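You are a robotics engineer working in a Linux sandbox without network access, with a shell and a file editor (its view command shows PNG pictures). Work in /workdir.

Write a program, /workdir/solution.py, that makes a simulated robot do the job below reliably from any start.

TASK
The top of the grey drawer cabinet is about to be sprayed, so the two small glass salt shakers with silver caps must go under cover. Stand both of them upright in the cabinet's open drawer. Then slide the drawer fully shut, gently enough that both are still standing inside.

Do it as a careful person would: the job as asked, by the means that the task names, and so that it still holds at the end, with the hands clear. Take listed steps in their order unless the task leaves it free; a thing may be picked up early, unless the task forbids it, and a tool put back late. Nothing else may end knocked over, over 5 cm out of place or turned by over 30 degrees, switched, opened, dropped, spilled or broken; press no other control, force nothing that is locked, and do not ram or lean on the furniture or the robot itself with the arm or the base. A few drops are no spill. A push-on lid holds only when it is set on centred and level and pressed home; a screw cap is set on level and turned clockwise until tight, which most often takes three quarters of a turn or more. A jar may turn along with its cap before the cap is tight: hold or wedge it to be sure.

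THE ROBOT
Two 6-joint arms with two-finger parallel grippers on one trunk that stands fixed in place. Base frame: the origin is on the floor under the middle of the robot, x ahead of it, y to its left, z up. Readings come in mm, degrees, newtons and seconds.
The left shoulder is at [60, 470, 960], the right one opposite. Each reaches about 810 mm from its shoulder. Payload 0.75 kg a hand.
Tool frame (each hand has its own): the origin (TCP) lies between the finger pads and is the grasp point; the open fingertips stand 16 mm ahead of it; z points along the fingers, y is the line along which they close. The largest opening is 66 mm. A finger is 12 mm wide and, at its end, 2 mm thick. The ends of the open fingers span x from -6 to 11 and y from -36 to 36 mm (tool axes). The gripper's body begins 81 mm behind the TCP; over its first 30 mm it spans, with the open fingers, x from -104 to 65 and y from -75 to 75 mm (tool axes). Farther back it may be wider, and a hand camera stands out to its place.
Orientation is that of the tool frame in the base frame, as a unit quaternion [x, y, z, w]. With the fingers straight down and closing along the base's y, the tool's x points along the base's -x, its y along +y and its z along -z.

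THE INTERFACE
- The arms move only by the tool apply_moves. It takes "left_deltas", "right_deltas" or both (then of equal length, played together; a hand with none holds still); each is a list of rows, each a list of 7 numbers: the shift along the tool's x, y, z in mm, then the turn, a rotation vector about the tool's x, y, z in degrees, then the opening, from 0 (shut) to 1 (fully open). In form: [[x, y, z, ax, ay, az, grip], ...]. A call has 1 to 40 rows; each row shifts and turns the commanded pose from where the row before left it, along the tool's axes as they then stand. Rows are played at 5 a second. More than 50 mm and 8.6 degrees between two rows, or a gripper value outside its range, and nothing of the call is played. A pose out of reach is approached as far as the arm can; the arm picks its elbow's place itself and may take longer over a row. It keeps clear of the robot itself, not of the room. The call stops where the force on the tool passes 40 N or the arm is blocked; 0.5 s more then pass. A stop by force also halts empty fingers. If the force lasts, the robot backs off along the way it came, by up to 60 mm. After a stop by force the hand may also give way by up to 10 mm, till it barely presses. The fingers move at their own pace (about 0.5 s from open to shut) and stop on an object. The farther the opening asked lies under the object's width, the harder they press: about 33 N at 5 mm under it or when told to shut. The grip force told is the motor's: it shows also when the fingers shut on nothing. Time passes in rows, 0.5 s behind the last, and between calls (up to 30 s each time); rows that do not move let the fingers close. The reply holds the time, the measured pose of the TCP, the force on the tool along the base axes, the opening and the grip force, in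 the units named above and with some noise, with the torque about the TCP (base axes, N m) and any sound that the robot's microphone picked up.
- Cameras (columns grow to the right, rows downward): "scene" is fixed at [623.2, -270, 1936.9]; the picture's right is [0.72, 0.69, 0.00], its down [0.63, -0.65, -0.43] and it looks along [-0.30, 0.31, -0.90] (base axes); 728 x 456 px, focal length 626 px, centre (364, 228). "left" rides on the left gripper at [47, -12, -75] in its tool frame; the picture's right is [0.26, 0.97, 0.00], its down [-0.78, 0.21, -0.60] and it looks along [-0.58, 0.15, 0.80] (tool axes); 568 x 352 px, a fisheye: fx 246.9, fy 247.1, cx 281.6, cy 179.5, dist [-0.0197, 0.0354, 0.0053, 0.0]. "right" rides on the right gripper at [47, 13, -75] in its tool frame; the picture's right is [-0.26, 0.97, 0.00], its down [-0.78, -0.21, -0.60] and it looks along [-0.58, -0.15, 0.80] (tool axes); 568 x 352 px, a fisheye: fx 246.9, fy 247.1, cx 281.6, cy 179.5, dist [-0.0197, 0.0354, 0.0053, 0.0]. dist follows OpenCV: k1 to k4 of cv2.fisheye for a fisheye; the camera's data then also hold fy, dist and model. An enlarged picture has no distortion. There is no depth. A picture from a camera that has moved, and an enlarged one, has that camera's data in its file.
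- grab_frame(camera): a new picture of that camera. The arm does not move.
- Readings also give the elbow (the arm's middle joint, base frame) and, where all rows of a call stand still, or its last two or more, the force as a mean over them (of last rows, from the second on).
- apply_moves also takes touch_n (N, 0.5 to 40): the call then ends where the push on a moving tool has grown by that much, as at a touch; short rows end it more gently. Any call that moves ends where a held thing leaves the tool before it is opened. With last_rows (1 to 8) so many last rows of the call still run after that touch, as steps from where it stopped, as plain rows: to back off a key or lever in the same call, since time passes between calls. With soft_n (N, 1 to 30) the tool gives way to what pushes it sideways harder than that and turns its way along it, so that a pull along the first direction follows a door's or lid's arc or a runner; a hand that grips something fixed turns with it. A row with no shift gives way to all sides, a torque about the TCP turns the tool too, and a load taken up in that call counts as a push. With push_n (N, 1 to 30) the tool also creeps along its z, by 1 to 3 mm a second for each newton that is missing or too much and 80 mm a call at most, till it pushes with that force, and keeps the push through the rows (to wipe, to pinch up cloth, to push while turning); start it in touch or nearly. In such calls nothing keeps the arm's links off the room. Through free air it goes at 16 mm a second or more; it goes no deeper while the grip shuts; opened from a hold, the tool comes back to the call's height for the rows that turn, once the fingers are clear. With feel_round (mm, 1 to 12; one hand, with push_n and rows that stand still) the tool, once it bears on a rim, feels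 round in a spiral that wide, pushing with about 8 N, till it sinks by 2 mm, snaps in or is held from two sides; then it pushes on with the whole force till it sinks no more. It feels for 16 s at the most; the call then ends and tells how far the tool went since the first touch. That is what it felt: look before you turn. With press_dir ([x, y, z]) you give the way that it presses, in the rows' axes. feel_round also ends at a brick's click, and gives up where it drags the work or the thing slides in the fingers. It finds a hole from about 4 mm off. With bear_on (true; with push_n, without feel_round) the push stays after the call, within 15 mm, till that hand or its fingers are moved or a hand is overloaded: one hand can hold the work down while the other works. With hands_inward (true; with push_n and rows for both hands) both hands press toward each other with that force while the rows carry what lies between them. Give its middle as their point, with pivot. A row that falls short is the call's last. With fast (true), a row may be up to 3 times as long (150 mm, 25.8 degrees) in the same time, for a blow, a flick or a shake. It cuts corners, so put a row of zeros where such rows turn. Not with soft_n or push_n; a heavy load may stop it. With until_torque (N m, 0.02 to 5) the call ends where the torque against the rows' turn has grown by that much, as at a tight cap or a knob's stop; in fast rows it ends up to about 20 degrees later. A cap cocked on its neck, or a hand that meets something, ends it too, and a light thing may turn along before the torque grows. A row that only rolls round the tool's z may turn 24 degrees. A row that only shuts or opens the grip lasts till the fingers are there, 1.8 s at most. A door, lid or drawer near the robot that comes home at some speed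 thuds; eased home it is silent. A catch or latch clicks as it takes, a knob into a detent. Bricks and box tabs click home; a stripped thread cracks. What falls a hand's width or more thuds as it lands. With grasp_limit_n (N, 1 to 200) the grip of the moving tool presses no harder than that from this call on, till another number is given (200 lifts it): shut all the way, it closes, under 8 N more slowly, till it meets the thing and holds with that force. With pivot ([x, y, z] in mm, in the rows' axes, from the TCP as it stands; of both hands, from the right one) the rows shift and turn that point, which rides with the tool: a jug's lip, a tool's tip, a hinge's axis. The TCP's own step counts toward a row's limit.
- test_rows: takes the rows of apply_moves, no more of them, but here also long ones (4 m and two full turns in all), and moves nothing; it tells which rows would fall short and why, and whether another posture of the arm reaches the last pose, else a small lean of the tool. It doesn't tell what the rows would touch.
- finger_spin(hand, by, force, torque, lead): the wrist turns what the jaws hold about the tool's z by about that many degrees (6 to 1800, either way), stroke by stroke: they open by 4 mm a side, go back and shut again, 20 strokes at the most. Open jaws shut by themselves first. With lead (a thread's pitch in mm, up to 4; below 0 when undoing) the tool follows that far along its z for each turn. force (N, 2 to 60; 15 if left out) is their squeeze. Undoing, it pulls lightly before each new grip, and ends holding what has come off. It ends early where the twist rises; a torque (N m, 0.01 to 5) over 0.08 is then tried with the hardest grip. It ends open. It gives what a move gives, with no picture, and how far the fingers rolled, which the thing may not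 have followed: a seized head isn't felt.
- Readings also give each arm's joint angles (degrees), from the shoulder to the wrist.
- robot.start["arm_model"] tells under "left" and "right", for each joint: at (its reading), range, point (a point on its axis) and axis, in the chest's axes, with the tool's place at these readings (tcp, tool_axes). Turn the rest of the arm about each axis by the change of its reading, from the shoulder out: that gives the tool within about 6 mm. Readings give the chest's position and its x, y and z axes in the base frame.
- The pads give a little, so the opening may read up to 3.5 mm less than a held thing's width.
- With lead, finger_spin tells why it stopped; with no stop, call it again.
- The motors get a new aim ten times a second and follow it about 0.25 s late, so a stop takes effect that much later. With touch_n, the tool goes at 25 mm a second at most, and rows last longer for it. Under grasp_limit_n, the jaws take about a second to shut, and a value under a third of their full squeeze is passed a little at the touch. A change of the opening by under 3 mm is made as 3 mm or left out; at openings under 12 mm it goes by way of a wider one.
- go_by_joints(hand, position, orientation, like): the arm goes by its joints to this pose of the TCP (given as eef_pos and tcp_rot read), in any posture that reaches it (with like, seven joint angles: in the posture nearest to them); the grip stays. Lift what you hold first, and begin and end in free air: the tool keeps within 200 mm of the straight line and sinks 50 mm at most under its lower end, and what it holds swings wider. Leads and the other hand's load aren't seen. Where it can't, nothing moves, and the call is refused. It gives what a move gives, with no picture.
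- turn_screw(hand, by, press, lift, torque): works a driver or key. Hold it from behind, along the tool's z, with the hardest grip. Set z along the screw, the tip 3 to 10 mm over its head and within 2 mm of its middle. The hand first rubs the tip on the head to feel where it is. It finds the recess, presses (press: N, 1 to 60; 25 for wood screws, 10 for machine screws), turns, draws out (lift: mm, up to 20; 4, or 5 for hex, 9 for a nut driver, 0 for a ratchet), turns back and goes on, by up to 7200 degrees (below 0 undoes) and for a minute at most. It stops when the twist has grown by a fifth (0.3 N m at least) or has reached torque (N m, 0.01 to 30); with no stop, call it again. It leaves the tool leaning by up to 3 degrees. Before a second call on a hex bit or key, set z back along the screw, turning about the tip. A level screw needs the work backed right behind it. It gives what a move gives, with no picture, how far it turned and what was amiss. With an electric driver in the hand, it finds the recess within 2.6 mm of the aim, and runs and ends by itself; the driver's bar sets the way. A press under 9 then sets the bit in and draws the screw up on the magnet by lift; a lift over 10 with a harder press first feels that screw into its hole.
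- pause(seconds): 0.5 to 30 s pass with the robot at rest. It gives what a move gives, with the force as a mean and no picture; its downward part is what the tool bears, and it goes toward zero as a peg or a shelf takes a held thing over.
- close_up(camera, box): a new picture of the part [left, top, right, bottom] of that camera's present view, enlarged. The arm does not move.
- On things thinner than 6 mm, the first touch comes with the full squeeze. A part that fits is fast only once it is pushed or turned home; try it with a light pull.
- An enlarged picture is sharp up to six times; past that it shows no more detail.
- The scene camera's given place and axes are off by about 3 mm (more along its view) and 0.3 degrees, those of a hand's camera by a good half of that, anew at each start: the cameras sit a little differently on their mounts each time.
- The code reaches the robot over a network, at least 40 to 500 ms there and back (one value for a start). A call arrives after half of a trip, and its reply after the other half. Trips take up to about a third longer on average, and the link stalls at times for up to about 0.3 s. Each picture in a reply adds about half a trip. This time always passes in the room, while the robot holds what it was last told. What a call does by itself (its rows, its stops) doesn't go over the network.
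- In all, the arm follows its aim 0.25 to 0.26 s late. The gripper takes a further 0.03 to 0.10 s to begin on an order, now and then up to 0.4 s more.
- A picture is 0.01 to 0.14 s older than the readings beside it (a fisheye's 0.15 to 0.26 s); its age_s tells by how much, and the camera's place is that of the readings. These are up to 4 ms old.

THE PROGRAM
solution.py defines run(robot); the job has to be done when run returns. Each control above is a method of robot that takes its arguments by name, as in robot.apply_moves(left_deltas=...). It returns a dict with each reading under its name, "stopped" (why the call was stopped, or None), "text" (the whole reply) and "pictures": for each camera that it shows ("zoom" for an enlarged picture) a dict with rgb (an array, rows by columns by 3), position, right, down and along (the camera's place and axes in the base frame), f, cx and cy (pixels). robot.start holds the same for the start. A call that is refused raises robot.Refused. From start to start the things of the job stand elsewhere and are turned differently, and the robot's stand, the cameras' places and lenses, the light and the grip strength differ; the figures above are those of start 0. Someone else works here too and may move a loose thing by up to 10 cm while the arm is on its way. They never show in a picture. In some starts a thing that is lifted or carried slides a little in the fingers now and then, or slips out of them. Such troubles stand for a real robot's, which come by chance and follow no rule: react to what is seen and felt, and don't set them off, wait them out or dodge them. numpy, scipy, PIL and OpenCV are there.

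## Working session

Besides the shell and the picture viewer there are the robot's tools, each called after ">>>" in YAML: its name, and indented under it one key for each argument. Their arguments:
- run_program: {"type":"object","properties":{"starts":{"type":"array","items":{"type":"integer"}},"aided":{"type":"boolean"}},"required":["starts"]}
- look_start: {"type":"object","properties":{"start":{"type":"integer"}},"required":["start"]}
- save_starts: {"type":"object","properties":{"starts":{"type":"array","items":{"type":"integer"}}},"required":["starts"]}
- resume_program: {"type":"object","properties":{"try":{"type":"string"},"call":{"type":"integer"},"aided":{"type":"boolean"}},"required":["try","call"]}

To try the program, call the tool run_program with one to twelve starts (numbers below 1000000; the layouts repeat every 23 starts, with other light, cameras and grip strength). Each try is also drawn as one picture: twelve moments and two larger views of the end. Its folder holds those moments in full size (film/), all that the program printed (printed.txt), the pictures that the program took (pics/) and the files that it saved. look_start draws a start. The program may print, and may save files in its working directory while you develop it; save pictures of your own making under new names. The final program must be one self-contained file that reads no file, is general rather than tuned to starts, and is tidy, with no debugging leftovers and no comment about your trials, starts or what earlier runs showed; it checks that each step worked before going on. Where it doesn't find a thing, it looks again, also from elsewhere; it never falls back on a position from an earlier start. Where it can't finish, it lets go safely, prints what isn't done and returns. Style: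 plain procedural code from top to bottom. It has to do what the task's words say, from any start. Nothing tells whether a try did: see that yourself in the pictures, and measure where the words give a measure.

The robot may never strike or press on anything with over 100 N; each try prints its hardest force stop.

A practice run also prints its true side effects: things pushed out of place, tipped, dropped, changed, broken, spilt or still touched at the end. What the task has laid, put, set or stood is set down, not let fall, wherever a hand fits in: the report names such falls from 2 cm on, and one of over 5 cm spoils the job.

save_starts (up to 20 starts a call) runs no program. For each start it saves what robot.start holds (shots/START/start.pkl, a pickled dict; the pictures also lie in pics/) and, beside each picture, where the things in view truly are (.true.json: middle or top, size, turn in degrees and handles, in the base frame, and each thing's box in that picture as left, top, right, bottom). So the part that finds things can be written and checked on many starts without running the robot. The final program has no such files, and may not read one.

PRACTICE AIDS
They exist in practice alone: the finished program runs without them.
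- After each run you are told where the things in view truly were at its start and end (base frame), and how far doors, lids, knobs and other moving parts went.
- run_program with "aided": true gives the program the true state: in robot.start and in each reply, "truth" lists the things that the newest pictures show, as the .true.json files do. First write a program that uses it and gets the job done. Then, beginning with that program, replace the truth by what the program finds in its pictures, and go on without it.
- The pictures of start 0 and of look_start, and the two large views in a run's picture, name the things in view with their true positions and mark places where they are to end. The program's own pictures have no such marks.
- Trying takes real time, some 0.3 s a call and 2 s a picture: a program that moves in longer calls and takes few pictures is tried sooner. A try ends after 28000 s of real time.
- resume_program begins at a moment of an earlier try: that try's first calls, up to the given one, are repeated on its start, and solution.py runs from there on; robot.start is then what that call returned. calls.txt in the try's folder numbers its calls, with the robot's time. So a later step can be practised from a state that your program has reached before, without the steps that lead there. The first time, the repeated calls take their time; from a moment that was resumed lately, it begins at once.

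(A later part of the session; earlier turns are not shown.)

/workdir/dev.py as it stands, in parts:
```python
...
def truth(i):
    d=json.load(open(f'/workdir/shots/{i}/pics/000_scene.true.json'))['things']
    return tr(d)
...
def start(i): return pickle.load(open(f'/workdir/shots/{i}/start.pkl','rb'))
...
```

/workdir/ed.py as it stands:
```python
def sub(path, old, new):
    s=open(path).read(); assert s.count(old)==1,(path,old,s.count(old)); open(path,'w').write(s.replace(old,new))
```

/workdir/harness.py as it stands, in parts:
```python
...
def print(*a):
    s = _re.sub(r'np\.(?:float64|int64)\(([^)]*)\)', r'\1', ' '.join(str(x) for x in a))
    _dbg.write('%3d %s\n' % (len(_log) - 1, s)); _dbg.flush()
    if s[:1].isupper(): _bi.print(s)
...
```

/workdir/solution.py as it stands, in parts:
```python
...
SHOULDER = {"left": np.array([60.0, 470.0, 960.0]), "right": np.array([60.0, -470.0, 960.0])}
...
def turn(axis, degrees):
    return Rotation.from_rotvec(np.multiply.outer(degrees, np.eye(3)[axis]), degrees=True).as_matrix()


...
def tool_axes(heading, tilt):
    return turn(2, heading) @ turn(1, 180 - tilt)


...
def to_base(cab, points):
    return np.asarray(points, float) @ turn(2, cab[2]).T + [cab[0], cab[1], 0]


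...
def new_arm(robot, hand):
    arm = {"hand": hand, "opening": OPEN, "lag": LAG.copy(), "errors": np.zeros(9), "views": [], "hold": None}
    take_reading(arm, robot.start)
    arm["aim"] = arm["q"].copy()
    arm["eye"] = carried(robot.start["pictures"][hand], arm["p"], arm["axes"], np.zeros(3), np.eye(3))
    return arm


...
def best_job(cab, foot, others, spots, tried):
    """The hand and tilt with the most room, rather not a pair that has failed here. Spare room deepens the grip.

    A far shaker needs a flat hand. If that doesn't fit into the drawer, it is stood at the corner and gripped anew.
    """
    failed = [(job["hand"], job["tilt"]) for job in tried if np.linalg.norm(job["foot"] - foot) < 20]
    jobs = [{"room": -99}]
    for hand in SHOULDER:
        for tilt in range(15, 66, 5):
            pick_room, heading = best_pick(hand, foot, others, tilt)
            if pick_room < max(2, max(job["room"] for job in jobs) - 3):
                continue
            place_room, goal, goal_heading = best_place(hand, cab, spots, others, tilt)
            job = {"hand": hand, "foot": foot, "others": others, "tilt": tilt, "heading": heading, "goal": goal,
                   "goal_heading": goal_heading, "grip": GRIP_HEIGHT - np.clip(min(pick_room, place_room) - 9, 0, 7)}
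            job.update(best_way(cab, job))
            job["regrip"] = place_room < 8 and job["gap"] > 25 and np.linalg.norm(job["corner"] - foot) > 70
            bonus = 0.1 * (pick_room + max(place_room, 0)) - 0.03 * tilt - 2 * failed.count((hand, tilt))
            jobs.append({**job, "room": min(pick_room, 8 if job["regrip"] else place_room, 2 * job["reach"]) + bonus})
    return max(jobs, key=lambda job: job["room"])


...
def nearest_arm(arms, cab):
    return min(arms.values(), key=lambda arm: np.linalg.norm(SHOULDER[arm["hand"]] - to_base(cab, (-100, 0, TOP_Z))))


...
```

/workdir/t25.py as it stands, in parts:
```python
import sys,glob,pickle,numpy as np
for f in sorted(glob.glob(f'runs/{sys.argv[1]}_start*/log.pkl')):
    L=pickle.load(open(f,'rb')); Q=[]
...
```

>>> run_program:
  starts: [100,101,102,103,104,105,106,107,108,109,110,111]

```text
start 100: the program ran to its end; ended at 232 s after 138 calls; force stops 0; side effects: none; picture: runs/020_start100/film.png
truly, at the start (base frame, mm): salt shaker middle [541.0, 180.0, 936.0], turned 23.0 degrees; tart tins drawer inside top [433.0, 200.0, 764.0], turned -90.0 degrees; salt shaker middle [585.0, 254.0, 936.0], turned 24.0 degrees; tart tins drawer middle [378.0, 200.0, 796.0], slid to 200.0 (shut 0.0, open 228.0); dariole mold middle [554.0, 23.0, 791.0], turned 26.0 degrees; sponge middle [640.0, 20.0, 916.0]; dariole mold middle [551.0, -63.0, 791.0], turned -75.0 degrees; tart tin middle [620.0, 397.0, 910.0], turned -91.0 degrees; dariole molds drawer middle [578.0, -19.0, 796.0], slid to 0.0 (shut 0.0, open 228.0); nozzles drawer middle [578.0, 419.0, 796.0], slid to 0.0 (shut 0.0, open 228.0)
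truly, at the end (base frame, mm): salt shaker middle [618.0, 231.0, 800.0], turned 93.0 degrees; salt shaker middle [571.0, 154.0, 800.0], turned -44.0 degrees; tart tins drawer middle [578.0, 200.0, 796.0], slid to -0.0 (shut 0.0, open 228.0); tart tin middle [620.0, 397.0, 910.0], turned -91.0 degrees
truly, parts that move: tart tins drawer slides from 0 (shut) to 228 (open) mm: 200 at the start, -0 to 200 on the way, -0 at the end; dariole molds drawer slides from 0 (shut) to 228 (open) mm: 0 at the start, 0 to 0 on the way, 0 at the end; nozzles drawer slides from 0 (shut) to 228 (open) mm: 0 at the start, 0 to 0 on the way, 0 at the end; pourers drawer slides from 0 (shut) to 228 (open) mm: 0 at the start, 0 to 0 on the way, 0 at the end; napkin rings drawer slides from 0 (shut) to 228 (open) mm: 0 at the start, 0 to 0 on the way, 0 at the end; descaler spray trigger turns from 0 (shut) to 24 (open) degrees: -0 at the start, -0 to -0 on the way, -0 at the end; egg cups drawer slides from 0 (shut) to 228 (open) mm: 0 at the start, 0 to 0 on the way, 0 at the end; measuring cups drawer slides from 0 (shut) to 228 (open) mm: 0 at the start, 0 to 0 on the way, 0 at the end
Done: both shakers were seen standing in the drawer, and it is shut.

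start 101: the program ran to its end; ended at 242 s after 133 calls; force stops 0; side effects: none; picture: runs/020_start101/film.png
truly, at the start (base frame, mm): salt shaker middle [641.0, 158.0, 936.0], turned 12.0 degrees; tart tins drawer inside top [433.0, 200.0, 764.0], turned -90.0 degrees; salt shaker middle [501.0, 191.0, 936.0], turned 168.0 degrees; tart tins drawer middle [378.0, 200.0, 796.0], slid to 200.0 (shut 0.0, open 228.0); tart tin middle [620.0, 397.0, 910.0], turned -91.0 degrees; nozzles drawer middle [578.0, 419.0, 796.0], slid to 0.0 (shut 0.0, open 228.0); dariole mold middle [554.0, 23.0, 791.0], turned 26.0 degrees; dariole mold middle [551.0, -63.0, 791.0], turned -75.0 degrees; sponge middle [640.0, 20.0, 916.0]; dariole molds drawer middle [578.0, -19.0, 796.0], slid to 0.0 (shut 0.0, open 228.0); pourers drawer middle [578.0, 419.0, 675.0], slid to 0.0 (shut 0.0, open 228.0)
truly, at the end (base frame, mm): salt shaker middle [626.0, 229.0, 800.0], turned 79.0 degrees; salt shaker middle [582.0, 179.0, 800.0], turned -88.0 degrees; tart tins drawer middle [578.0, 200.0, 796.0], slid to -0.0 (shut 0.0, open 228.0); tart tin middle [620.0, 397.0, 910.0], turned -91.0 degrees
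truly, parts that move: tart tins drawer slides from 0 (shut) to 228 (open) mm: 200 at the start, -0 to 200 on the way, -0 at the end; nozzles drawer slides from 0 (shut) to 228 (open) mm: 0 at the start, 0 to 0 on the way, 0 at the end; dariole molds drawer slides from 0 (shut) to 228 (open) mm: 0 at the start, 0 to 0 on the way, 0 at the end; pourers drawer slides from 0 (shut) to 228 (open) mm: 0 at the start, 0 to 0 on the way, 0 at the end; napkin rings drawer slides from 0 (shut) to 228 (open) mm: 0 at the start, 0 to 0 on the way, 0 at the end; egg cups drawer slides from 0 (shut) to 228 (open) mm: 0 at the start, 0 to 0 on the way, 0 at the end; measuring cups drawer slides from 0 (shut) to 228 (open) mm: 0 at the start, 0 to 0 on the way, 0 at the end; creamers drawer slides from 0 (shut) to 228 (open) mm: 0 at the start, 0 to 0 on the way, 0 at the end
Done: both shakers were seen standing in the drawer, and it is shut.

start 102: the program ran to its end; ended at 288 s after 152 calls; force stops 0; side effects: none; picture: runs/020_start102/film.png
truly, at the start (base frame, mm): salt shaker middle [526.0, 25.0, 936.0], turned 63.0 degrees; tart tins drawer inside top [433.0, 200.0, 764.0], turned -90.0 degrees; salt shaker middle [661.0, 218.0, 936.0], turned 112.0 degrees; tart tins drawer middle [378.0, 200.0, 796.0], slid to 200.0 (shut 0.0, open 228.0); tart tin middle [620.0, 397.0, 910.0], turned -91.0 degrees; nozzles drawer middle [578.0, 419.0, 796.0], slid to 0.0 (shut 0.0, open 228.0); sponge middle [640.0, 20.0, 916.0]
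truly, at the end (base frame, mm): salt shaker middle [622.0, 231.0, 800.0], turned 133.0 degrees; salt shaker middle [580.0, 156.0, 800.0], turned 39.0 degrees; tart tins drawer middle [578.0, 200.0, 796.0], slid to -0.0 (shut 0.0, open 228.0); tart tin middle [620.0, 397.0, 910.0], turned -91.0 degrees
truly, parts that move: tart tins drawer slides from 0 (shut) to 228 (open) mm: 200 at the start, -0 to 200 on the way, -0 at the end; nozzles drawer slides from 0 (shut) to 228 (open) mm: 0 at the start, 0 to 0 on the way, 0 at the end; pourers drawer slides from 0 (shut) to 228 (open) mm: 0 at the start, 0 to 0 on the way, 0 at the end; napkin rings drawer slides from 0 (shut) to 228 (open) mm: 0 at the start, 0 to 0 on the way, 0 at the end; dariole molds drawer slides from 0 (shut) to 228 (open) mm: 0 at the start, 0 to 0 on the way, 0 at the end; egg cups drawer slides from 0 (shut) to 228 (open) mm: 0 at the start, 0 to 0 on the way, 0 at the end; card stands drawer slides from 0 (shut) to 228 (open) mm: 0 at the start, 0 to 0 on the way, 0 at the end; measuring cups drawer slides from 0 (shut) to 228 (open) mm: 0 at the start, 0 to 0 on the way, 0 at the end
Done: both shakers were seen standing in the drawer, and it is shut.

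start 103: the program ran to its end; ended at 233 s after 130 calls; force stops 0; side effects: none; picture: runs/020_start103/film.png
truly, at the start (base frame, mm): salt shaker middle [492.0, -1.0, 936.0], turned -29.0 degrees; tart tins drawer inside top [433.0, 100.0, 764.0], turned -90.0 degrees; salt shaker middle [577.0, 79.0, 936.0], turned 118.0 degrees; tart tins drawer middle [378.0, 100.0, 796.0], slid to 200.0 (shut 0.0, open 228.0); tart tin middle [619.0, 297.0, 910.0], turned -91.0 degrees; nozzles drawer middle [578.0, 319.0, 796.0], slid to 0.0 (shut 0.0, open 228.0)
truly, at the end (base frame, mm): salt shaker middle [585.0, 51.0, 800.0], turned -72.0 degrees; salt shaker middle [614.0, 127.0, 800.0], turned -165.0 degrees; tart tins drawer middle [578.0, 100.0, 796.0], slid to -0.0 (shut 0.0, open 228.0)
truly, parts that move: tart tins drawer slides from 0 (shut) to 228 (open) mm: 200 at the start, -0 to 200 on the way, -0 at the end; nozzles drawer slides from 0 (shut) to 228 (open) mm: 0 at the start, 0 to 0 on the way, 0 at the end; pourers drawer slides from 0 (shut) to 228 (open) mm: 0 at the start, 0 to 0 on the way, 0 at the end; napkin rings drawer slides from 0 (shut) to 228 (open) mm: 0 at the start, 0 to 0 on the way, 0 at the end; dariole molds drawer slides from 0 (shut) to 228 (open) mm: 0 at the start, 0 to 0 on the way, 0 at the end; descaler spray trigger turns from 0 (shut) to 24 (open) degrees: -0 at the start, -0 to -0 on the way, -0 at the end; egg cups drawer slides from 0 (shut) to 228 (open) mm: 0 at the start, 0 to 0 on the way, 0 at the end; measuring cups drawer slides from 0 (shut) to 228 (open) mm: 0 at the start, 0 to 0 on the way, 0 at the end
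Done: both shakers were seen standing in the drawer, and it is shut.

start 104: the program ran to its end; ended at 244 s after 149 calls; force stops 0; side effects: none; picture: runs/020_start104/film.png
truly, at the start (base frame, mm): salt shaker middle [533.0, -397.0, 936.0], turned 118.0 degrees; tart tins drawer inside top [412.0, -200.0, 764.0], turned -135.0 degrees; salt shaker middle [453.0, -259.0, 936.0], turned -61.0 degrees; tart tins drawer middle [374.0, -161.0, 796.0], slid to 200.0 (shut 0.0, open 228.0); descaler spray bottle middle [432.0, -615.0, 1028.0], turned 45.0 degrees; sponge middle [431.0, -474.0, 916.0]; dariole molds drawer middle [360.0, -458.0, 796.0], slid to 0.0 (shut 0.0, open 228.0)
truly, at the end (base frame, mm): tart tins drawer middle [515.0, -303.0, 796.0], slid to -0.0 (shut 0.0, open 228.0); descaler spray bottle middle [432.0, -615.0, 1028.0], turned 45.0 degrees; sponge middle [431.0, -474.0, 916.0]; dariole molds drawer middle [360.0, -458.0, 796.0], slid to 0.0 (shut 0.0, open 228.0)
truly, parts that move: tart tins drawer slides from 0 (shut) to 228 (open) mm: 200 at the start, -0 to 200 on the way, -0 at the end; dariole molds drawer slides from 0 (shut) to 228 (open) mm: 0 at the start, 0 to 0 on the way, 0 at the end; napkin rings drawer slides from 0 (shut) to 228 (open) mm: 0 at the start, 0 to 0 on the way, 0 at the end; egg cups drawer slides from 0 (shut) to 228 (open) mm: 0 at the start, 0 to 0 on the way, 0 at the end; descaler spray trigger turns from 0 (shut) to 24 (open) degrees: -0 at the start, -0 to -0 on the way, -0 at the end; nozzles drawer slides from 0 (shut) to 228 (open) mm: 0 at the start, 0 to 0 on the way, 0 at the end; pourers drawer slides from 0 (shut) to 228 (open) mm: 0 at the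 start, 0 to 0 on the way, 0 at the end; measuring cups drawer slides from 0 (shut) to 228 (open) mm: 0 at the start, 0 to 0 on the way, 0 at the end
Done: both shakers were seen standing in the drawer, and it is shut.

start 105: the program ran to its end; ended at 311 s after 141 calls; force stops 0; side effects: none; picture: runs/020_start105/film.png
truly, at the start (base frame, mm): salt shaker middle [506.0, 39.0, 936.0], turned 31.0 degrees; tart tins drawer inside top [432.0, 250.0, 764.0], turned -90.0 degrees; salt shaker middle [644.0, 229.0, 936.0], turned 0.0 degrees; tart tins drawer middle [378.0, 250.0, 796.0], slid to 200.0 (shut 0.0, open 228.0); tart tin middle [619.0, 447.0, 910.0], turned -91.0 degrees; nozzles drawer middle [578.0, 469.0, 796.0], slid to 0.0 (shut 0.0, open 228.0)
truly, at the end (base frame, mm): salt shaker middle [582.0, 206.0, 800.0], turned -14.0 degrees; tart tins drawer inside top [633.0, 250.0, 764.0], turned -90.0 degrees; salt shaker middle [611.0, 285.0, 800.0], turned 73.0 degrees; tart tins drawer middle [578.0, 250.0, 796.0], slid to -0.0 (shut 0.0, open 228.0); tart tin middle [619.0, 447.0, 910.0], turned -91.0 degrees
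truly, parts that move: tart tins drawer slides from 0 (shut) to 228 (open) mm: 200 at the start, -0 to 200 on the way, -0 at the end; nozzles drawer slides from 0 (shut) to 228 (open) mm: 0 at the start, 0 to 0 on the way, 0 at the end; pourers drawer slides from 0 (shut) to 228 (open) mm: 0 at the start, 0 to 0 on the way, 0 at the end; napkin rings drawer slides from 0 (shut) to 228 (open) mm: 0 at the start, 0 to 0 on the way, 0 at the end; dariole molds drawer slides from 0 (shut) to 228 (open) mm: 0 at the start, 0 to 0 on the way, 0 at the end; egg cups drawer slides from 0 (shut) to 228 (open) mm: 0 at the start, 0 to 0 on the way, 0 at the end; measuring cups drawer slides from 0 (shut) to 228 (open) mm: 0 at the start, 0 to 0 on the way, 0 at the end; creamers drawer slides from 0 (shut) to 228 (open) mm: 0 at the start, 0 to 0 on the way, 0 at the end
Done: both shakers were seen standing in the drawer, and it is shut.

start 106: the program ran to its end; ended at 277 s after 152 calls; force stops 0; side effects: none; picture: runs/020_start106/film.png
truly, at the start (base frame, mm): salt shaker middle [554.0, -125.0, 936.0], turned -94.0 degrees; tart tins drawer inside top [433.0, 100.0, 764.0], turned -90.0 degrees; salt shaker middle [640.0, 143.0, 936.0], turned 12.0 degrees; tart tins drawer middle [378.0, 100.0, 796.0], slid to 200.0 (shut 0.0, open 228.0); tart tin middle [619.0, 297.0, 910.0], turned -91.0 degrees; nozzles drawer middle [578.0, 319.0, 796.0], slid to 0.0 (shut 0.0, open 228.0)
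truly, at the end (base frame, mm): salt shaker middle [624.0, 128.0, 800.0], turned 77.0 degrees; tart tins drawer middle [578.0, 100.0, 796.0], slid to -0.0 (shut 0.0, open 228.0)
truly, parts that move: tart tins drawer slides from 0 (shut) to 228 (open) mm: 200 at the start, -0 to 200 on the way, -0 at the end; nozzles drawer slides from 0 (shut) to 228 (open) mm: 0 at the start, 0 to 0 on the way, 0 at the end; pourers drawer slides from 0 (shut) to 228 (open) mm: 0 at the start, 0 to 0 on the way, 0 at the end; napkin rings drawer slides from 0 (shut) to 228 (open) mm: 0 at the start, 0 to 0 on the way, 0 at the end; dariole molds drawer slides from 0 (shut) to 228 (open) mm: 0 at the start, 0 to 0 on the way, 0 at the end; descaler spray trigger turns from 0 (shut) to 24 (open) degrees: -0 at the start, -0 to -0 on the way, -0 at the end; egg cups drawer slides from 0 (shut) to 228 (open) mm: 0 at the start, 0 to 0 on the way, 0 at the end; measuring cups drawer slides from 0 (shut) to 228 (open) mm: 0 at the start, 0 to 0 on the way, 0 at the end
Done: both shakers were seen standing in the drawer, and it is shut.

start 107: the program ran to its end; ended at 287 s after 154 calls; force stops 0; side effects: none; picture: runs/020_start107/film.png
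truly, at the start (base frame, mm): salt shaker middle [488.0, -238.0, 936.0], turned 6.0 degrees; tart tins drawer inside top [412.0, -200.0, 764.0], turned -135.0 degrees; salt shaker middle [470.0, -382.0, 936.0], turned -88.0 degrees; tart tins drawer middle [374.0, -161.0, 796.0], slid to 200.0 (shut 0.0, open 228.0); sponge middle [431.0, -474.0, 916.0]; descaler spray bottle middle [432.0, -615.0, 1028.0], turned 45.0 degrees; descaler spray trigger middle [404.0, -643.0, 1102.0], turned to -0.0 degrees (shut 0.0, open 24.0); dariole molds drawer middle [360.0, -458.0, 796.0], slid to 0.0 (shut 0.0, open 228.0); egg cups drawer middle [360.0, -458.0, 675.0], slid to 0.0 (shut 0.0, open 228.0); tart tin middle [683.0, -193.0, 910.0], turned -136.0 degrees; napkin rings drawer middle [515.0, -303.0, 675.0], slid to 0.0 (shut 0.0, open 228.0)
truly, at the end (base frame, mm): tart tins drawer middle [515.0, -303.0, 796.0], slid to -0.0 (shut 0.0, open 228.0); descaler spray trigger middle [404.0, -643.0, 1102.0], turned to -0.0 degrees (shut 0.0, open 24.0); descaler spray bottle middle [432.0, -615.0, 1028.0], turned 45.0 degrees; sponge middle [431.0, -474.0, 916.0]; dariole molds drawer middle [360.0, -458.0, 796.0], slid to 0.0 (shut 0.0, open 228.0)
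truly, parts that move: tart tins drawer slides from 0 (shut) to 228 (open) mm: 200 at the start, -0 to 200 on the way, -0 at the end; descaler spray trigger turns from 0 (shut) to 24 (open) degrees: -0 at the start, -0 to -0 on the way, -0 at the end; dariole molds drawer slides from 0 (shut) to 228 (open) mm: 0 at the start, 0 to 0 on the way, 0 at the end; egg cups drawer slides from 0 (shut) to 228 (open) mm: 0 at the start, 0 to 0 on the way, 0 at the end; napkin rings drawer slides from 0 (shut) to 228 (open) mm: 0 at the start, 0 to 0 on the way, 0 at the end; nozzles drawer slides from 0 (shut) to 228 (open) mm: 0 at the start, 0 to 0 on the way, 0 at the end; pourers drawer slides from 0 (shut) to 228 (open) mm: 0 at the start, 0 to 0 on the way, 0 at the end; measuring cups drawer slides from 0 (shut) to 228 (open) mm: 0 at the start, 0 to 0 on the way, 0 at the end
Done: both shakers were seen standing in the drawer, and it is shut.

start 108: the program ran to its end; ended at 323 s after 185 calls; force stops 0; side effects: none; picture: runs/020_start108/film.png
truly, at the start (base frame, mm): salt shaker middle [554.0, 16.0, 936.0], turned -157.0 degrees; tart tins drawer inside top [483.0, 200.0, 764.0], turned -90.0 degrees; salt shaker middle [540.0, 146.0, 936.0], turned -39.0 degrees; tart tins drawer middle [428.0, 200.0, 796.0], slid to 200.0 (shut 0.0, open 228.0)
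truly, at the end (base frame, mm): salt shaker middle [667.0, 233.0, 800.0], turned -93.0 degrees; salt shaker middle [679.0, 164.0, 800.0], turned -18.0 degrees; tart tins drawer middle [628.0, 200.0, 796.0], slid to -0.0 (shut 0.0, open 228.0)
truly, parts that move: tart tins drawer slides from 0 (shut) to 228 (open) mm: 200 at the start, -0 to 200 on the way, -0 at the end; nozzles drawer slides from 0 (shut) to 228 (open) mm: 0 at the start, 0 to 0 on the way, 0 at the end; pourers drawer slides from 0 (shut) to 228 (open) mm: 0 at the start, 0 to 0 on the way, 0 at the end; napkin rings drawer slides from 0 (shut) to 228 (open) mm: 0 at the start, 0 to 0 on the way, 0 at the end; dariole molds drawer slides from 0 (shut) to 228 (open) mm: 0 at the start, 0 to 0 on the way, 0 at the end; egg cups drawer slides from 0 (shut) to 228 (open) mm: 0 at the start, 0 to 0 on the way, 0 at the end; measuring cups drawer slides from 0 (shut) to 228 (open) mm: 0 at the start, 0 to 0 on the way, 0 at the end; card stands drawer slides from 0 (shut) to 228 (open) mm: 0 at the start, 0 to 0 on the way, 0 at the end
Done: both shakers were seen standing in the drawer, and it is shut.

start 109: the program ran to its end; ended at 227 s after 139 calls; force stops 0; side effects: none; picture: runs/020_start109/film.png
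truly, at the start (base frame, mm): salt shaker middle [479.0, -346.0, 936.0], turned -21.0 degrees; tart tins drawer inside top [412.0, -200.0, 764.0], turned -135.0 degrees; salt shaker middle [619.0, -318.0, 936.0], turned 38.0 degrees; tart tins drawer middle [374.0, -161.0, 796.0], slid to 200.0 (shut 0.0, open 228.0); descaler spray trigger middle [404.0, -643.0, 1102.0], turned to -0.0 degrees (shut 0.0, open 24.0); sponge middle [431.0, -474.0, 916.0]; descaler spray bottle middle [432.0, -615.0, 1028.0], turned 45.0 degrees; dariole molds drawer middle [360.0, -458.0, 796.0], slid to 0.0 (shut 0.0, open 228.0)
truly, at the end (base frame, mm): tart tins drawer middle [515.0, -303.0, 796.0], slid to -0.0 (shut 0.0, open 228.0); descaler spray trigger middle [404.0, -643.0, 1102.0], turned to -0.0 degrees (shut 0.0, open 24.0); descaler spray bottle middle [432.0, -615.0, 1028.0], turned 45.0 degrees; sponge middle [431.0, -474.0, 916.0]; dariole molds drawer middle [360.0, -458.0, 796.0], slid to 0.0 (shut 0.0, open 228.0)
truly, parts that move: tart tins drawer slides from 0 (shut) to 228 (open) mm: 200 at the start, -0 to 200 on the way, -0 at the end; descaler spray trigger turns from 0 (shut) to 24 (open) degrees: -0 at the start, -0 to -0 on the way, -0 at the end; dariole molds drawer slides from 0 (shut) to 228 (open) mm: 0 at the start, 0 to 0 on the way, 0 at the end; egg cups drawer slides from 0 (shut) to 228 (open) mm: 0 at the start, 0 to 0 on the way, 0 at the end; napkin rings drawer slides from 0 (shut) to 228 (open) mm: 0 at the start, 0 to 0 on the way, 0 at the end; nozzles drawer slides from 0 (shut) to 228 (open) mm: 0 at the start, 0 to 0 on the way, 0 at the end; pourers drawer slides from 0 (shut) to 228 (open) mm: 0 at the start, 0 to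 0 on the way, 0 at the end; measuring cups drawer slides from 0 (shut) to 228 (open) mm: 0 at the start, 0 to 0 on the way, 0 at the end
Done: both shakers were seen standing in the drawer, and it is shut.

start 110: the program ran to its end; ended at 289 s after 174 calls; force stops 0; side effects: none; picture: runs/020_start110/film.png
truly, at the start (base frame, mm): salt shaker middle [469.0, -245.0, 936.0], turned -99.0 degrees; tart tins drawer inside top [412.0, -200.0, 764.0], turned -135.0 degrees; salt shaker middle [473.0, -374.0, 936.0], turned -6.0 degrees; tart tins drawer middle [374.0, -161.0, 796.0], slid to 200.0 (shut 0.0, open 228.0); sponge middle [431.0, -474.0, 916.0]; descaler spray bottle middle [432.0, -615.0, 1028.0], turned 45.0 degrees; dariole molds drawer middle [360.0, -458.0, 796.0], slid to 0.0 (shut 0.0, open 228.0)
truly, at the end (base frame, mm): tart tins drawer middle [515.0, -303.0, 796.0], slid to -0.0 (shut 0.0, open 228.0); descaler spray bottle middle [432.0, -615.0, 1028.0], turned 45.0 degrees; sponge middle [431.0, -474.0, 916.0]; dariole molds drawer middle [360.0, -458.0, 796.0], slid to 0.0 (shut 0.0, open 228.0)
truly, parts that move: tart tins drawer slides from 0 (shut) to 228 (open) mm: 200 at the start, -0 to 200 on the way, -0 at the end; dariole molds drawer slides from 0 (shut) to 228 (open) mm: 0 at the start, 0 to 0 on the way, 0 at the end; egg cups drawer slides from 0 (shut) to 228 (open) mm: 0 at the start, 0 to 0 on the way, 0 at the end; napkin rings drawer slides from 0 (shut) to 228 (open) mm: 0 at the start, 0 to 0 on the way, 0 at the end; nozzles drawer slides from 0 (shut) to 228 (open) mm: 0 at the start, 0 to 0 on the way, 0 at the end; pourers drawer slides from 0 (shut) to 228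 (open) mm: 0 at the start, 0 to 0 on the way, 0 at the end; measuring cups drawer slides from 0 (shut) to 228 (open) mm: 0 at the start, 0 to 0 on the way, 0 at the end; creamers drawer slides from 0 (shut) to 228 (open) mm: 0 at the start, 0 to 0 on the way, 0 at the end
Done: both shakers were seen standing in the drawer, and it is shut.

start 111: the program ran to its end; ended at 232 s after 136 calls; force stops 0; side effects: none; picture: runs/020_start111/film.png
truly, at the start (base frame, mm): salt shaker middle [510.0, 157.0, 936.0], turned 116.0 degrees; tart tins drawer inside top [432.0, 250.0, 764.0], turned -90.0 degrees; salt shaker middle [568.0, 231.0, 936.0], turned -72.0 degrees; tart tins drawer middle [378.0, 250.0, 796.0], slid to 200.0 (shut 0.0, open 228.0); tart tin middle [619.0, 447.0, 910.0], turned -91.0 degrees
truly, at the end (base frame, mm): salt shaker middle [569.0, 232.0, 800.0], turned -129.0 degrees; salt shaker middle [615.0, 281.0, 800.0], turned -8.0 degrees; tart tins drawer middle [578.0, 250.0, 796.0], slid to -0.0 (shut 0.0, open 228.0); tart tin middle [619.0, 447.0, 910.0], turned -91.0 degrees
truly, parts that move: tart tins drawer slides from 0 (shut) to 228 (open) mm: 200 at the start, -0 to 200 on the way, -0 at the end; nozzles drawer slides from 0 (shut) to 228 (open) mm: 0 at the start, 0 to 0 on the way, 0 at the end; pourers drawer slides from 0 (shut) to 228 (open) mm: 0 at the start, 0 to 0 on the way, 0 at the end; napkin rings drawer slides from 0 (shut) to 228 (open) mm: 0 at the start, 0 to 0 on the way, 0 at the end; dariole molds drawer slides from 0 (shut) to 228 (open) mm: 0 at the start, 0 to 0 on the way, 0 at the end; egg cups drawer slides from 0 (shut) to 228 (open) mm: 0 at the start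, 0 to 0 on the way, 0 at the end; measuring cups drawer slides from 0 (shut) to 228 (open) mm: 0 at the start, 0 to 0 on the way, 0 at the end; creamers drawer slides from 0 (shut) to 228 (open) mm: 0 at the start, 0 to 0 on the way, 0 at the end
Done: both shakers were seen standing in the drawer, and it is shut.
```

View /workdir/runs/020_start104/film.png

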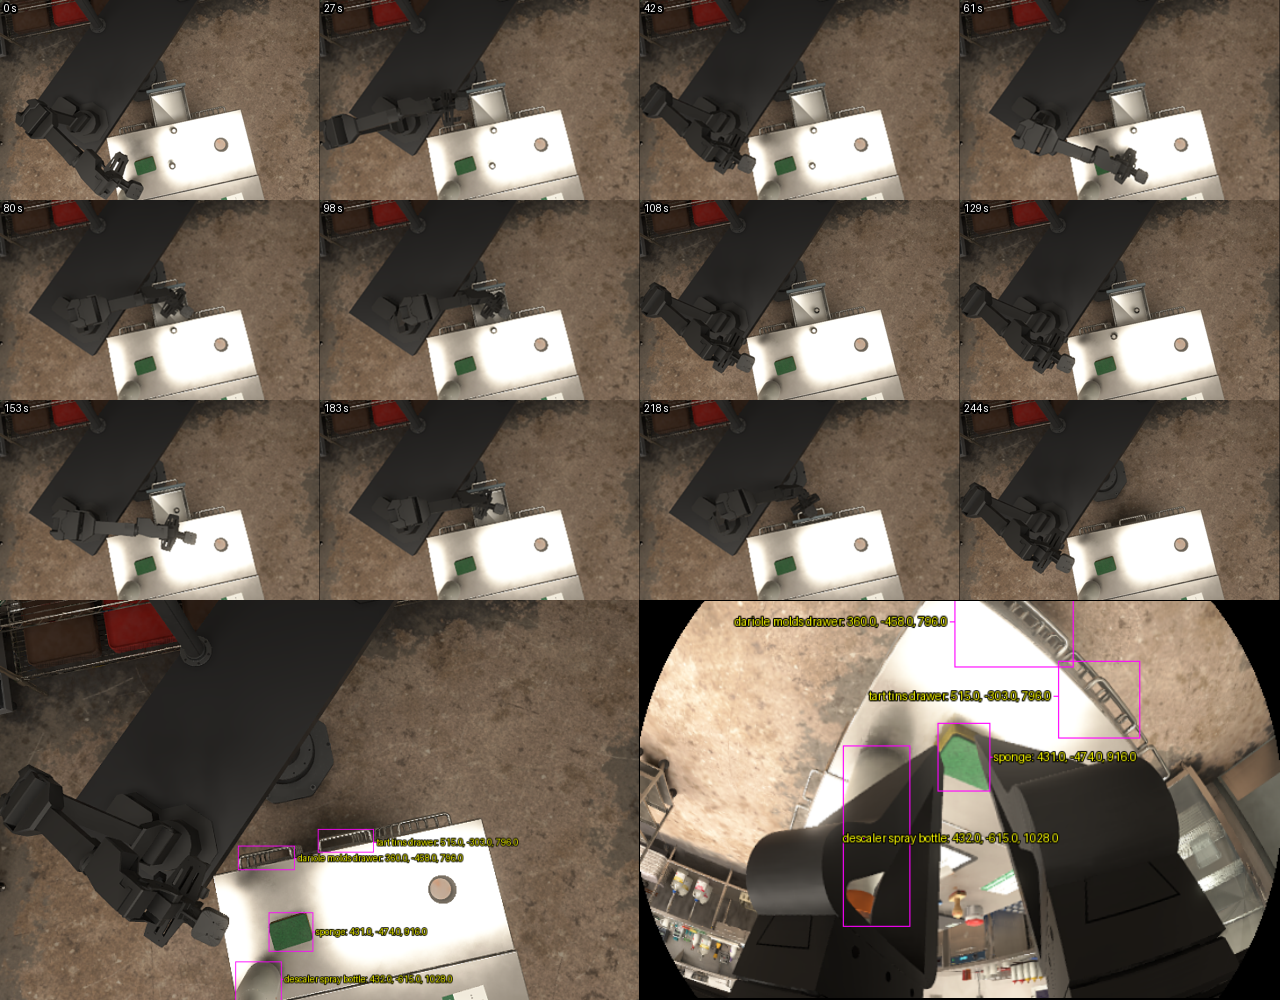

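```bash
cd /workdir && ls runs/020_start104 runs/020_start104/film; ls runs/020_start104/pics | tail -12; tail -25 runs/020_start104/calls.txt | cut -c1-200; cat runs/020_start104/printed.txt
```

```text
runs/020_start104:
calls.txt
film
film.png
pics
printed.txt
solution.py

runs/020_start104/film:
00_0s.png
01_27s.png
02_42s.png
03_61s.png
04_80s.png
05_98s.png
06_108s.png
07_129s.png
08_153s.png
09_183s.png
10_218s.png
11_244s.png
149_scene.json
149_scene.png
150_zoom.json
150_zoom.png
151_zoom.json
151_zoom.png
152_zoom.json
152_zoom.png
153_zoom.json
153_zoom.png
175_zoom.json
175_zoom.png
125 186.8 s apply_moves
126 191.8 s apply_moves
127 191.8 s grab_frame
128 192.0 s close_up
129 192.9 s close_up
130 193.8 s close_up
131 194.7 s close_up
132 196.9 s apply_moves
133 205.5 s apply_moves
134 207.3 s apply_moves
135 209.5 s apply_moves
136 211.1 s apply_moves
137 213.5 s apply_moves
138 218.1 s apply_moves
139 219.9 s apply_moves
140 223.3 s apply_moves
141 224.9 s apply_moves
142 226.5 s apply_moves
143 228.1 s apply_moves
144 229.7 s apply_moves
145 231.3 s apply_moves
146 233.5 s apply_moves
147 235.5 s apply_moves
148 243.9 s apply_moves
149 244.0 s close_up
Done: both shakers were seen standing in the drawer, and it is shut.
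```

```bash
cd /workdir && cp solution.py final_v1.py && cat > mont.py <<'E'
import sys,glob,cv2,numpy as np
ims=[]
for d in sorted(glob.glob(f'runs/{sys.argv[1]}_start*')):
    z=sorted(glob.glob(d+'/pics/*_zoom.png'))
    im=cv2.imread(z[-2]); s=300/max(im.shape[:2]); im=cv2.resize(im,None,fx=s,fy=s,interpolation=cv2.INTER_AREA)
    c=np.zeros((300,300,3),np.uint8); c[:im.shape[0],:im.shape[1]]=im
    cv2.putText(c,d.split('start')[1],(5,20),0,0.7,(0,255,255),2); ims.append(c)
while len(ims)%4: ims.append(0*ims[0])
cv2.imwrite('v/mont.png',np.vstack([np.hstack(ims[i:i+4]) for i in range(0,len(ims),4)]))
E
python mont.py 020; cat > peek.py <<'E'


def run(robot):
    arms = {hand: new_arm(robot, hand) for hand in SHOULDER}
    score, cab = fit_top(robot)
    arm = nearest_arm(arms, cab)
    seen = {}
    for a, z, tilt in ((-150, 1000, 30), (-130, 940, 40)):
        p, axes = to_base(cab, (a, 0, z)), tool_axes(cab[2], tilt)
        (move if seen else reach_out)(robot, arm, p, axes)
        r = robot.grab_frame(camera=arm["hand"])
        seen[a] = [(t["centre"], t.get("tilt")) for t in r["truth"] if t["name"] == "salt shaker"]
    print(seen)


def fit_top(robot):
    t = robot.grab_frame(camera="scene")["truth"]
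    c = [x for x in t if x["name"] == "tart tins drawer"][0]["centre"]
    yaw = -45 if c[1] < -250 else 0
    e = np.array(c) - turn(2, yaw)[:, 0] * 110
    return 1, np.array([e[0], e[1], yaw, 0.0])
E
python - <<'E'
from dev import *
for i in (12,14,8): 
    o,R,S=truth(i); print(o,o+233*R[:,0])
E
cat final_v1.py peek.py > solution.py; for s in 104 106 107 109 110; do tail -1 runs/020_start$s/calls.txt; done
```

```text
[276. -64.   0.] [ 440.75588002 -228.75588002    0.        ]
[240. 100.   0.] [473. 100.   0.]
[240. 200.   0.] [473. 200.   0.]
149 244.0 s close_up
152 276.9 s close_up
154 287.0 s close_up
139 227.1 s close_up
174 288.5 s close_up
```

View /workdir/v/mont.png

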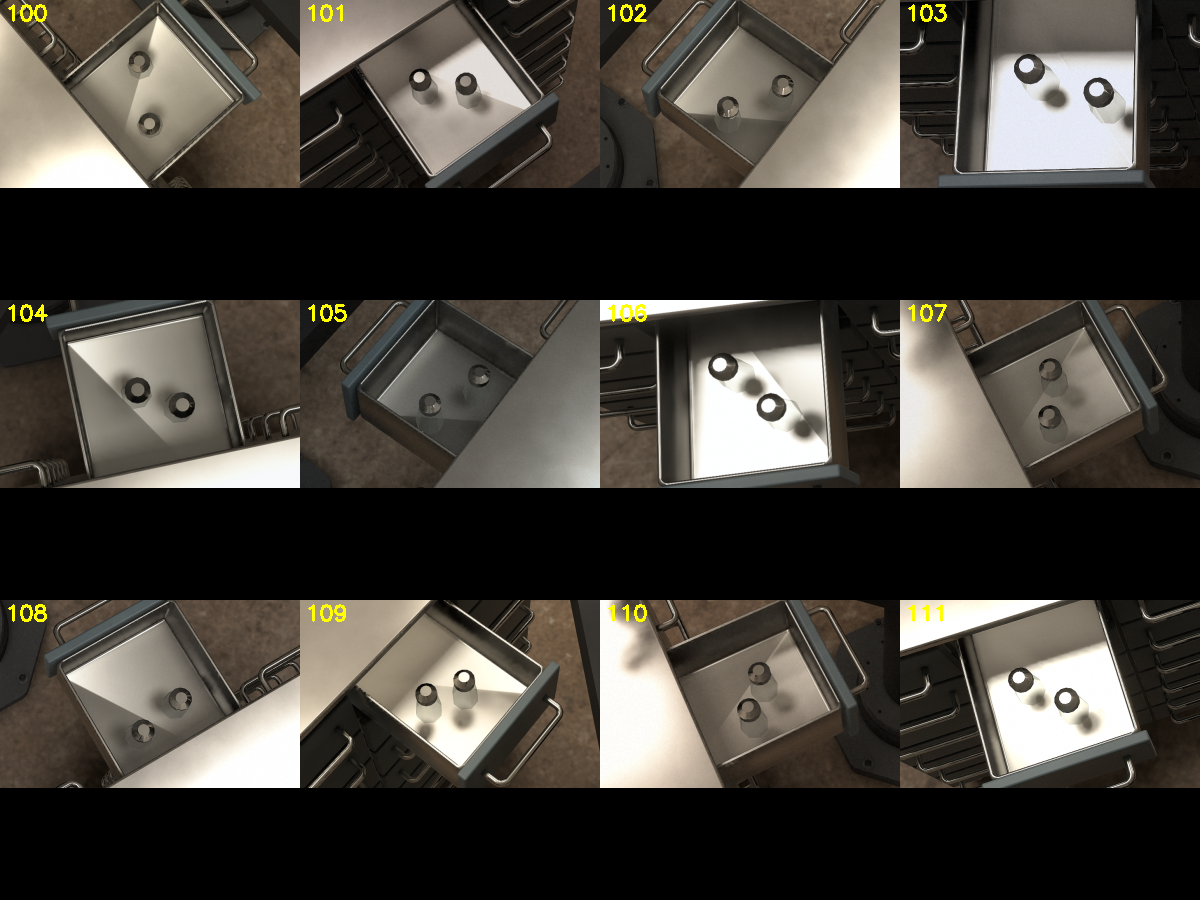

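```bash
cd /workdir && sed -i 's/\* 110/* 105/' peek.py && cat final_v1.py peek.py > solution.py
```

```text
(no output)
```

>>> resume_program:
  try: "020_start104"
  call: 149
  aided: true

```text
start 104: the program crashed; ended at 244 s after 0 calls; force stops 0; side effects: none; picture: runs/021_start104/film.png
truly, at the start (base frame, mm): salt shaker middle [533.0, -397.0, 936.0], turned 118.0 degrees; tart tins drawer inside top [412.0, -200.0, 764.0], turned -135.0 degrees; salt shaker middle [453.0, -259.0, 936.0], turned -61.0 degrees; tart tins drawer middle [374.0, -161.0, 796.0], slid to 200.0 (shut 0.0, open 228.0); descaler spray bottle middle [432.0, -615.0, 1028.0], turned 45.0 degrees; sponge middle [431.0, -474.0, 916.0]; dariole molds drawer middle [360.0, -458.0, 796.0], slid to 0.0 (shut 0.0, open 228.0)
truly, at the end (base frame, mm): tart tins drawer middle [515.0, -303.0, 796.0], slid to -0.0 (shut 0.0, open 228.0); descaler spray bottle middle [432.0, -615.0, 1028.0], turned 45.0 degrees; sponge middle [431.0, -474.0, 916.0]; dariole molds drawer middle [360.0, -458.0, 796.0], slid to 0.0 (shut 0.0, open 228.0)
truly, parts that move: tart tins drawer slides from 0 (shut) to 228 (open) mm: 200 at the start, -0 to 200 on the way, -0 at the end; dariole molds drawer slides from 0 (shut) to 228 (open) mm: 0 at the start, 0 to 0 on the way, 0 at the end; napkin rings drawer slides from 0 (shut) to 228 (open) mm: 0 at the start, 0 to 0 on the way, 0 at the end; egg cups drawer slides from 0 (shut) to 228 (open) mm: 0 at the start, 0 to 0 on the way, 0 at the end; nozzles drawer slides from 0 (shut) to 228 (open) mm: 0 at the start, 0 to 0 on the way, 0 at the end; pourers drawer slides from 0 (shut) to 228 (open) mm: 0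 at the start, 0 to 0 on the way, 0 at the end; measuring cups drawer slides from 0 (shut) to 228 (open) mm: 0 at the start, 0 to 0 on the way, 0 at the end; card stands drawer slides from 0 (shut) to 228 (open) mm: 0 at the start, 0 to 0 on the way, 0 at the end
Traceback (most recent call last):
  File "solution.py", line 903, in run
    arms = {hand: new_arm(robot, hand) for hand in SHOULDER}
                  ~~~~~~~^^^^^^^^^^^^^
  File "solution.py", line 87, in new_arm
    arm["eye"] = carried(robot.start["pictures"][hand], arm["p"], arm["axes"], np.zeros(3), np.eye(3))
                         ~~~~~~~~~~~~~~~~~~~~~~~^^^^^^
KeyError: 'left'
```

```bash
cd /workdir && python - <<'E'
from ed import sub
sub('peek.py','''    arms = {hand''','''    for hand in SHOULDER:
        robot.start["pictures"][hand] = robot.grab_frame(camera=hand)["pictures"][hand]
    arms = {hand''')
E
cat final_v1.py peek.py > solution.py
```

```text
(no output)
```

>>> resume_program:
  try: "020_start104"
  call: 149
  aided: true

```text
start 104: the program ran to its end; ended at 256 s after 8 calls; force stops 0; side effects: none; picture: runs/022_start104/film.png
truly, at the start (base frame, mm): salt shaker middle [533.0, -397.0, 936.0], turned 118.0 degrees; tart tins drawer inside top [412.0, -200.0, 764.0], turned -135.0 degrees; salt shaker middle [453.0, -259.0, 936.0], turned -61.0 degrees; tart tins drawer middle [374.0, -161.0, 796.0], slid to 200.0 (shut 0.0, open 228.0); descaler spray bottle middle [432.0, -615.0, 1028.0], turned 45.0 degrees; sponge middle [431.0, -474.0, 916.0]; dariole molds drawer middle [360.0, -458.0, 796.0], slid to 0.0 (shut 0.0, open 228.0)
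truly, at the end (base frame, mm): salt shaker middle [560.0, -301.0, 800.0], turned 105.0 degrees; salt shaker middle [505.0, -315.0, 800.0], turned -68.0 degrees; tart tins drawer middle [515.0, -303.0, 796.0], slid to -0.0 (shut 0.0, open 228.0); tart tin middle [683.0, -193.0, 910.0], turned -136.0 degrees; sponge middle [431.0, -474.0, 916.0]; nozzles drawer middle [670.0, -148.0, 796.0], slid to 0.0 (shut 0.0, open 228.0); dariole molds drawer middle [360.0, -458.0, 796.0], slid to 0.0 (shut 0.0, open 228.0); napkin rings drawer middle [515.0, -303.0, 675.0], slid to 0.0 (shut 0.0, open 228.0); pourers drawer middle [670.0, -148.0, 675.0], slid to 0.0 (shut 0.0, open 228.0); egg cups drawer middle [360.0, -458.0, 675.0], slid to 0.0 (shut 0.0, open 228.0); dariole mold middle [370.0, -528.0, 791.0], turned -87.0 degrees
truly, parts that move: tart tins drawer slides from 0 (shut) to 228 (open) mm: 200 at the start, -0 to 200 on the way, -0 at the end; dariole molds drawer slides from 0 (shut) to 228 (open) mm: 0 at the start, 0 to 0 on the way, 0 at the end; nozzles drawer slides from 0 (shut) to 228 (open) mm: 0 at the start, 0 to 0 on the way, 0 at the end; napkin rings drawer slides from 0 (shut) to 228 (open) mm: 0 at the start, 0 to 0 on the way, 0 at the end; pourers drawer slides from 0 (shut) to 228 (open) mm: 0 at the start, 0 to 0 on the way, 0 at the end; egg cups drawer slides from 0 (shut) to 228 (open) mm: 0 at the start, 0 to 0 on the way, 0 at the end
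{-150: [([560.0, -301.0, 800.0], 0), ([505.0, -315.0, 800.0], 0)], -130: [([560.0, -301.0, 800.0], 0), ([505.0, -315.0, 800.0], 0)]}
```

>>> resume_program:
  try: "020_start106"
  call: 152
  aided: true

```text
start 106: the program ran to its end; ended at 288 s after 7 calls; force stops 0; side effects: none; picture: runs/023_start106/film.png
truly, at the start (base frame, mm): salt shaker middle [554.0, -125.0, 936.0], turned -94.0 degrees; tart tins drawer inside top [433.0, 100.0, 764.0], turned -90.0 degrees; salt shaker middle [640.0, 143.0, 936.0], turned 12.0 degrees; tart tins drawer middle [378.0, 100.0, 796.0], slid to 200.0 (shut 0.0, open 228.0); tart tin middle [619.0, 297.0, 910.0], turned -91.0 degrees; nozzles drawer middle [578.0, 319.0, 796.0], slid to 0.0 (shut 0.0, open 228.0)
truly, at the end (base frame, mm): salt shaker middle [569.0, 75.0, 800.0], turned -43.0 degrees; salt shaker middle [624.0, 128.0, 800.0], turned 77.0 degrees; tart tins drawer middle [578.0, 100.0, 796.0], slid to -0.0 (shut 0.0, open 228.0); dariole mold middle [554.0, -77.0, 791.0], turned 26.0 degrees; tart tin middle [619.0, 297.0, 910.0], turned -91.0 degrees; sponge middle [640.0, -80.0, 916.0]; nozzles drawer middle [578.0, 319.0, 796.0], slid to 0.0 (shut 0.0, open 228.0); dariole molds drawer middle [578.0, -119.0, 796.0], slid to 0.0 (shut 0.0, open 228.0); napkin rings drawer middle [578.0, 100.0, 675.0], slid to 0.0 (shut 0.0, open 228.0); pourers drawer middle [578.0, 319.0, 675.0], slid to 0.0 (shut 0.0, open 228.0); egg cups drawer middle [578.0, -119.0, 675.0], slid to 0.0 (shut 0.0, open 228.0); piping nozzle middle [664.0, 317.0, 784.0], turned -158.0 degrees; dariole mold middle [635.0, -162.0, 791.0], turned -42.0 degrees; piping nozzle middle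 [664.0, 376.0, 784.0], turned 130.0 degrees
truly, parts that move: tart tins drawer slides from 0 (shut) to 228 (open) mm: 200 at the start, -0 to 200 on the way, -0 at the end; nozzles drawer slides from 0 (shut) to 228 (open) mm: 0 at the start, 0 to 0 on the way, 0 at the end; pourers drawer slides from 0 (shut) to 228 (open) mm: 0 at the start, 0 to 0 on the way, 0 at the end; napkin rings drawer slides from 0 (shut) to 228 (open) mm: 0 at the start, 0 to 0 on the way, 0 at the end; dariole molds drawer slides from 0 (shut) to 228 (open) mm: 0 at the start, 0 to 0 on the way, 0 at the end; descaler spray trigger turns from 0 (shut) to 24 (open) degrees: -0 at the start, -0 to -0 on the way, -0 at the end; egg cups drawer slides from 0 (shut) to 228 (open) mm: 0 at the start, 0 to 0 on the way, 0 at the end; measuring cups drawer slides from 0 (shut) to 228 (open) mm: 0 at the start, 0 to 0 on the way, 0 at the end
{-150: [([569.0, 75.0, 800.0], 0), ([624.0, 128.0, 800.0], 0)], -130: [([569.0, 75.0, 800.0], 0), ([624.0, 128.0, 800.0], 0)]}
```

>>> resume_program:
  try: "020_start107"
  call: 154
  aided: true

```text
start 107: the program ran to its end; ended at 301 s after 8 calls; force stops 0; side effects: none; picture: runs/024_start107/film.png
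truly, at the start (base frame, mm): salt shaker middle [488.0, -238.0, 936.0], turned 6.0 degrees; tart tins drawer inside top [412.0, -200.0, 764.0], turned -135.0 degrees; salt shaker middle [470.0, -382.0, 936.0], turned -88.0 degrees; tart tins drawer middle [374.0, -161.0, 796.0], slid to 200.0 (shut 0.0, open 228.0); sponge middle [431.0, -474.0, 916.0]; descaler spray bottle middle [432.0, -615.0, 1028.0], turned 45.0 degrees; descaler spray trigger middle [404.0, -643.0, 1102.0], turned to -0.0 degrees (shut 0.0, open 24.0); dariole molds drawer middle [360.0, -458.0, 796.0], slid to 0.0 (shut 0.0, open 228.0); egg cups drawer middle [360.0, -458.0, 675.0], slid to 0.0 (shut 0.0, open 228.0); tart tin middle [683.0, -193.0, 910.0], turned -136.0 degrees; napkin rings drawer middle [515.0, -303.0, 675.0], slid to 0.0 (shut 0.0, open 228.0)
truly, at the end (base frame, mm): salt shaker middle [562.0, -299.0, 800.0], turned -29.0 degrees; salt shaker middle [495.0, -321.0, 800.0], turned -174.0 degrees; tart tins drawer middle [515.0, -303.0, 796.0], slid to -0.0 (shut 0.0, open 228.0); tart tin middle [683.0, -193.0, 910.0], turned -136.0 degrees; sponge middle [431.0, -474.0, 916.0]; nozzles drawer middle [670.0, -148.0, 796.0], slid to 0.0 (shut 0.0, open 228.0); dariole molds drawer middle [360.0, -458.0, 796.0], slid to 0.0 (shut 0.0, open 228.0); napkin rings drawer middle [515.0, -303.0, 675.0], slid to 0.0 (shut 0.0, open 228.0); piping nozzle middle [729.0, -210.0, 784.0], turned 157.0 degrees; pourers drawer middle [670.0, -148.0, 675.0], slid to 0.0 (shut 0.0, open 228.0); dariole mold middle [370.0, -528.0, 791.0], turned -87.0 degrees; egg cups drawer middle [360.0, -458.0, 675.0], slid to 0.0 (shut 0.0, open 228.0); piping nozzle middle [770.0, -168.0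, 784.0], turned 85.0 degrees
truly, parts that move: tart tins drawer slides from 0 (shut) to 228 (open) mm: 200 at the start, -0 to 200 on the way, -0 at the end; descaler spray trigger turns from 0 (shut) to 24 (open) degrees: -0 at the start, -0 to -0 on the way, -0 at the end; dariole molds drawer slides from 0 (shut) to 228 (open) mm: 0 at the start, 0 to 0 on the way, 0 at the end; egg cups drawer slides from 0 (shut) to 228 (open) mm: 0 at the start, 0 to 0 on the way, 0 at the end; napkin rings drawer slides from 0 (shut) to 228 (open) mm: 0 at the start, 0 to 0 on the way, 0 at the end; nozzles drawer slides from 0 (shut) to 228 (open) mm: 0 at the start, 0 to 0 on the way, 0 at the end; pourers drawer slides from 0 (shut) to 228 (open) mm: 0 at the start, 0 to 0 on the way, 0 at the end; measuring cups drawer slides from 0 (shut) to 228 (open) mm: 0 at the start, 0 to 0 on the way, 0 at the end
{-150: [([562.0, -299.0, 800.0], 0), ([495.0, -321.0, 800.0], 0)], -130: [([562.0, -299.0, 800.0], 0), ([495.0, -321.0, 800.0], 0)]}
```

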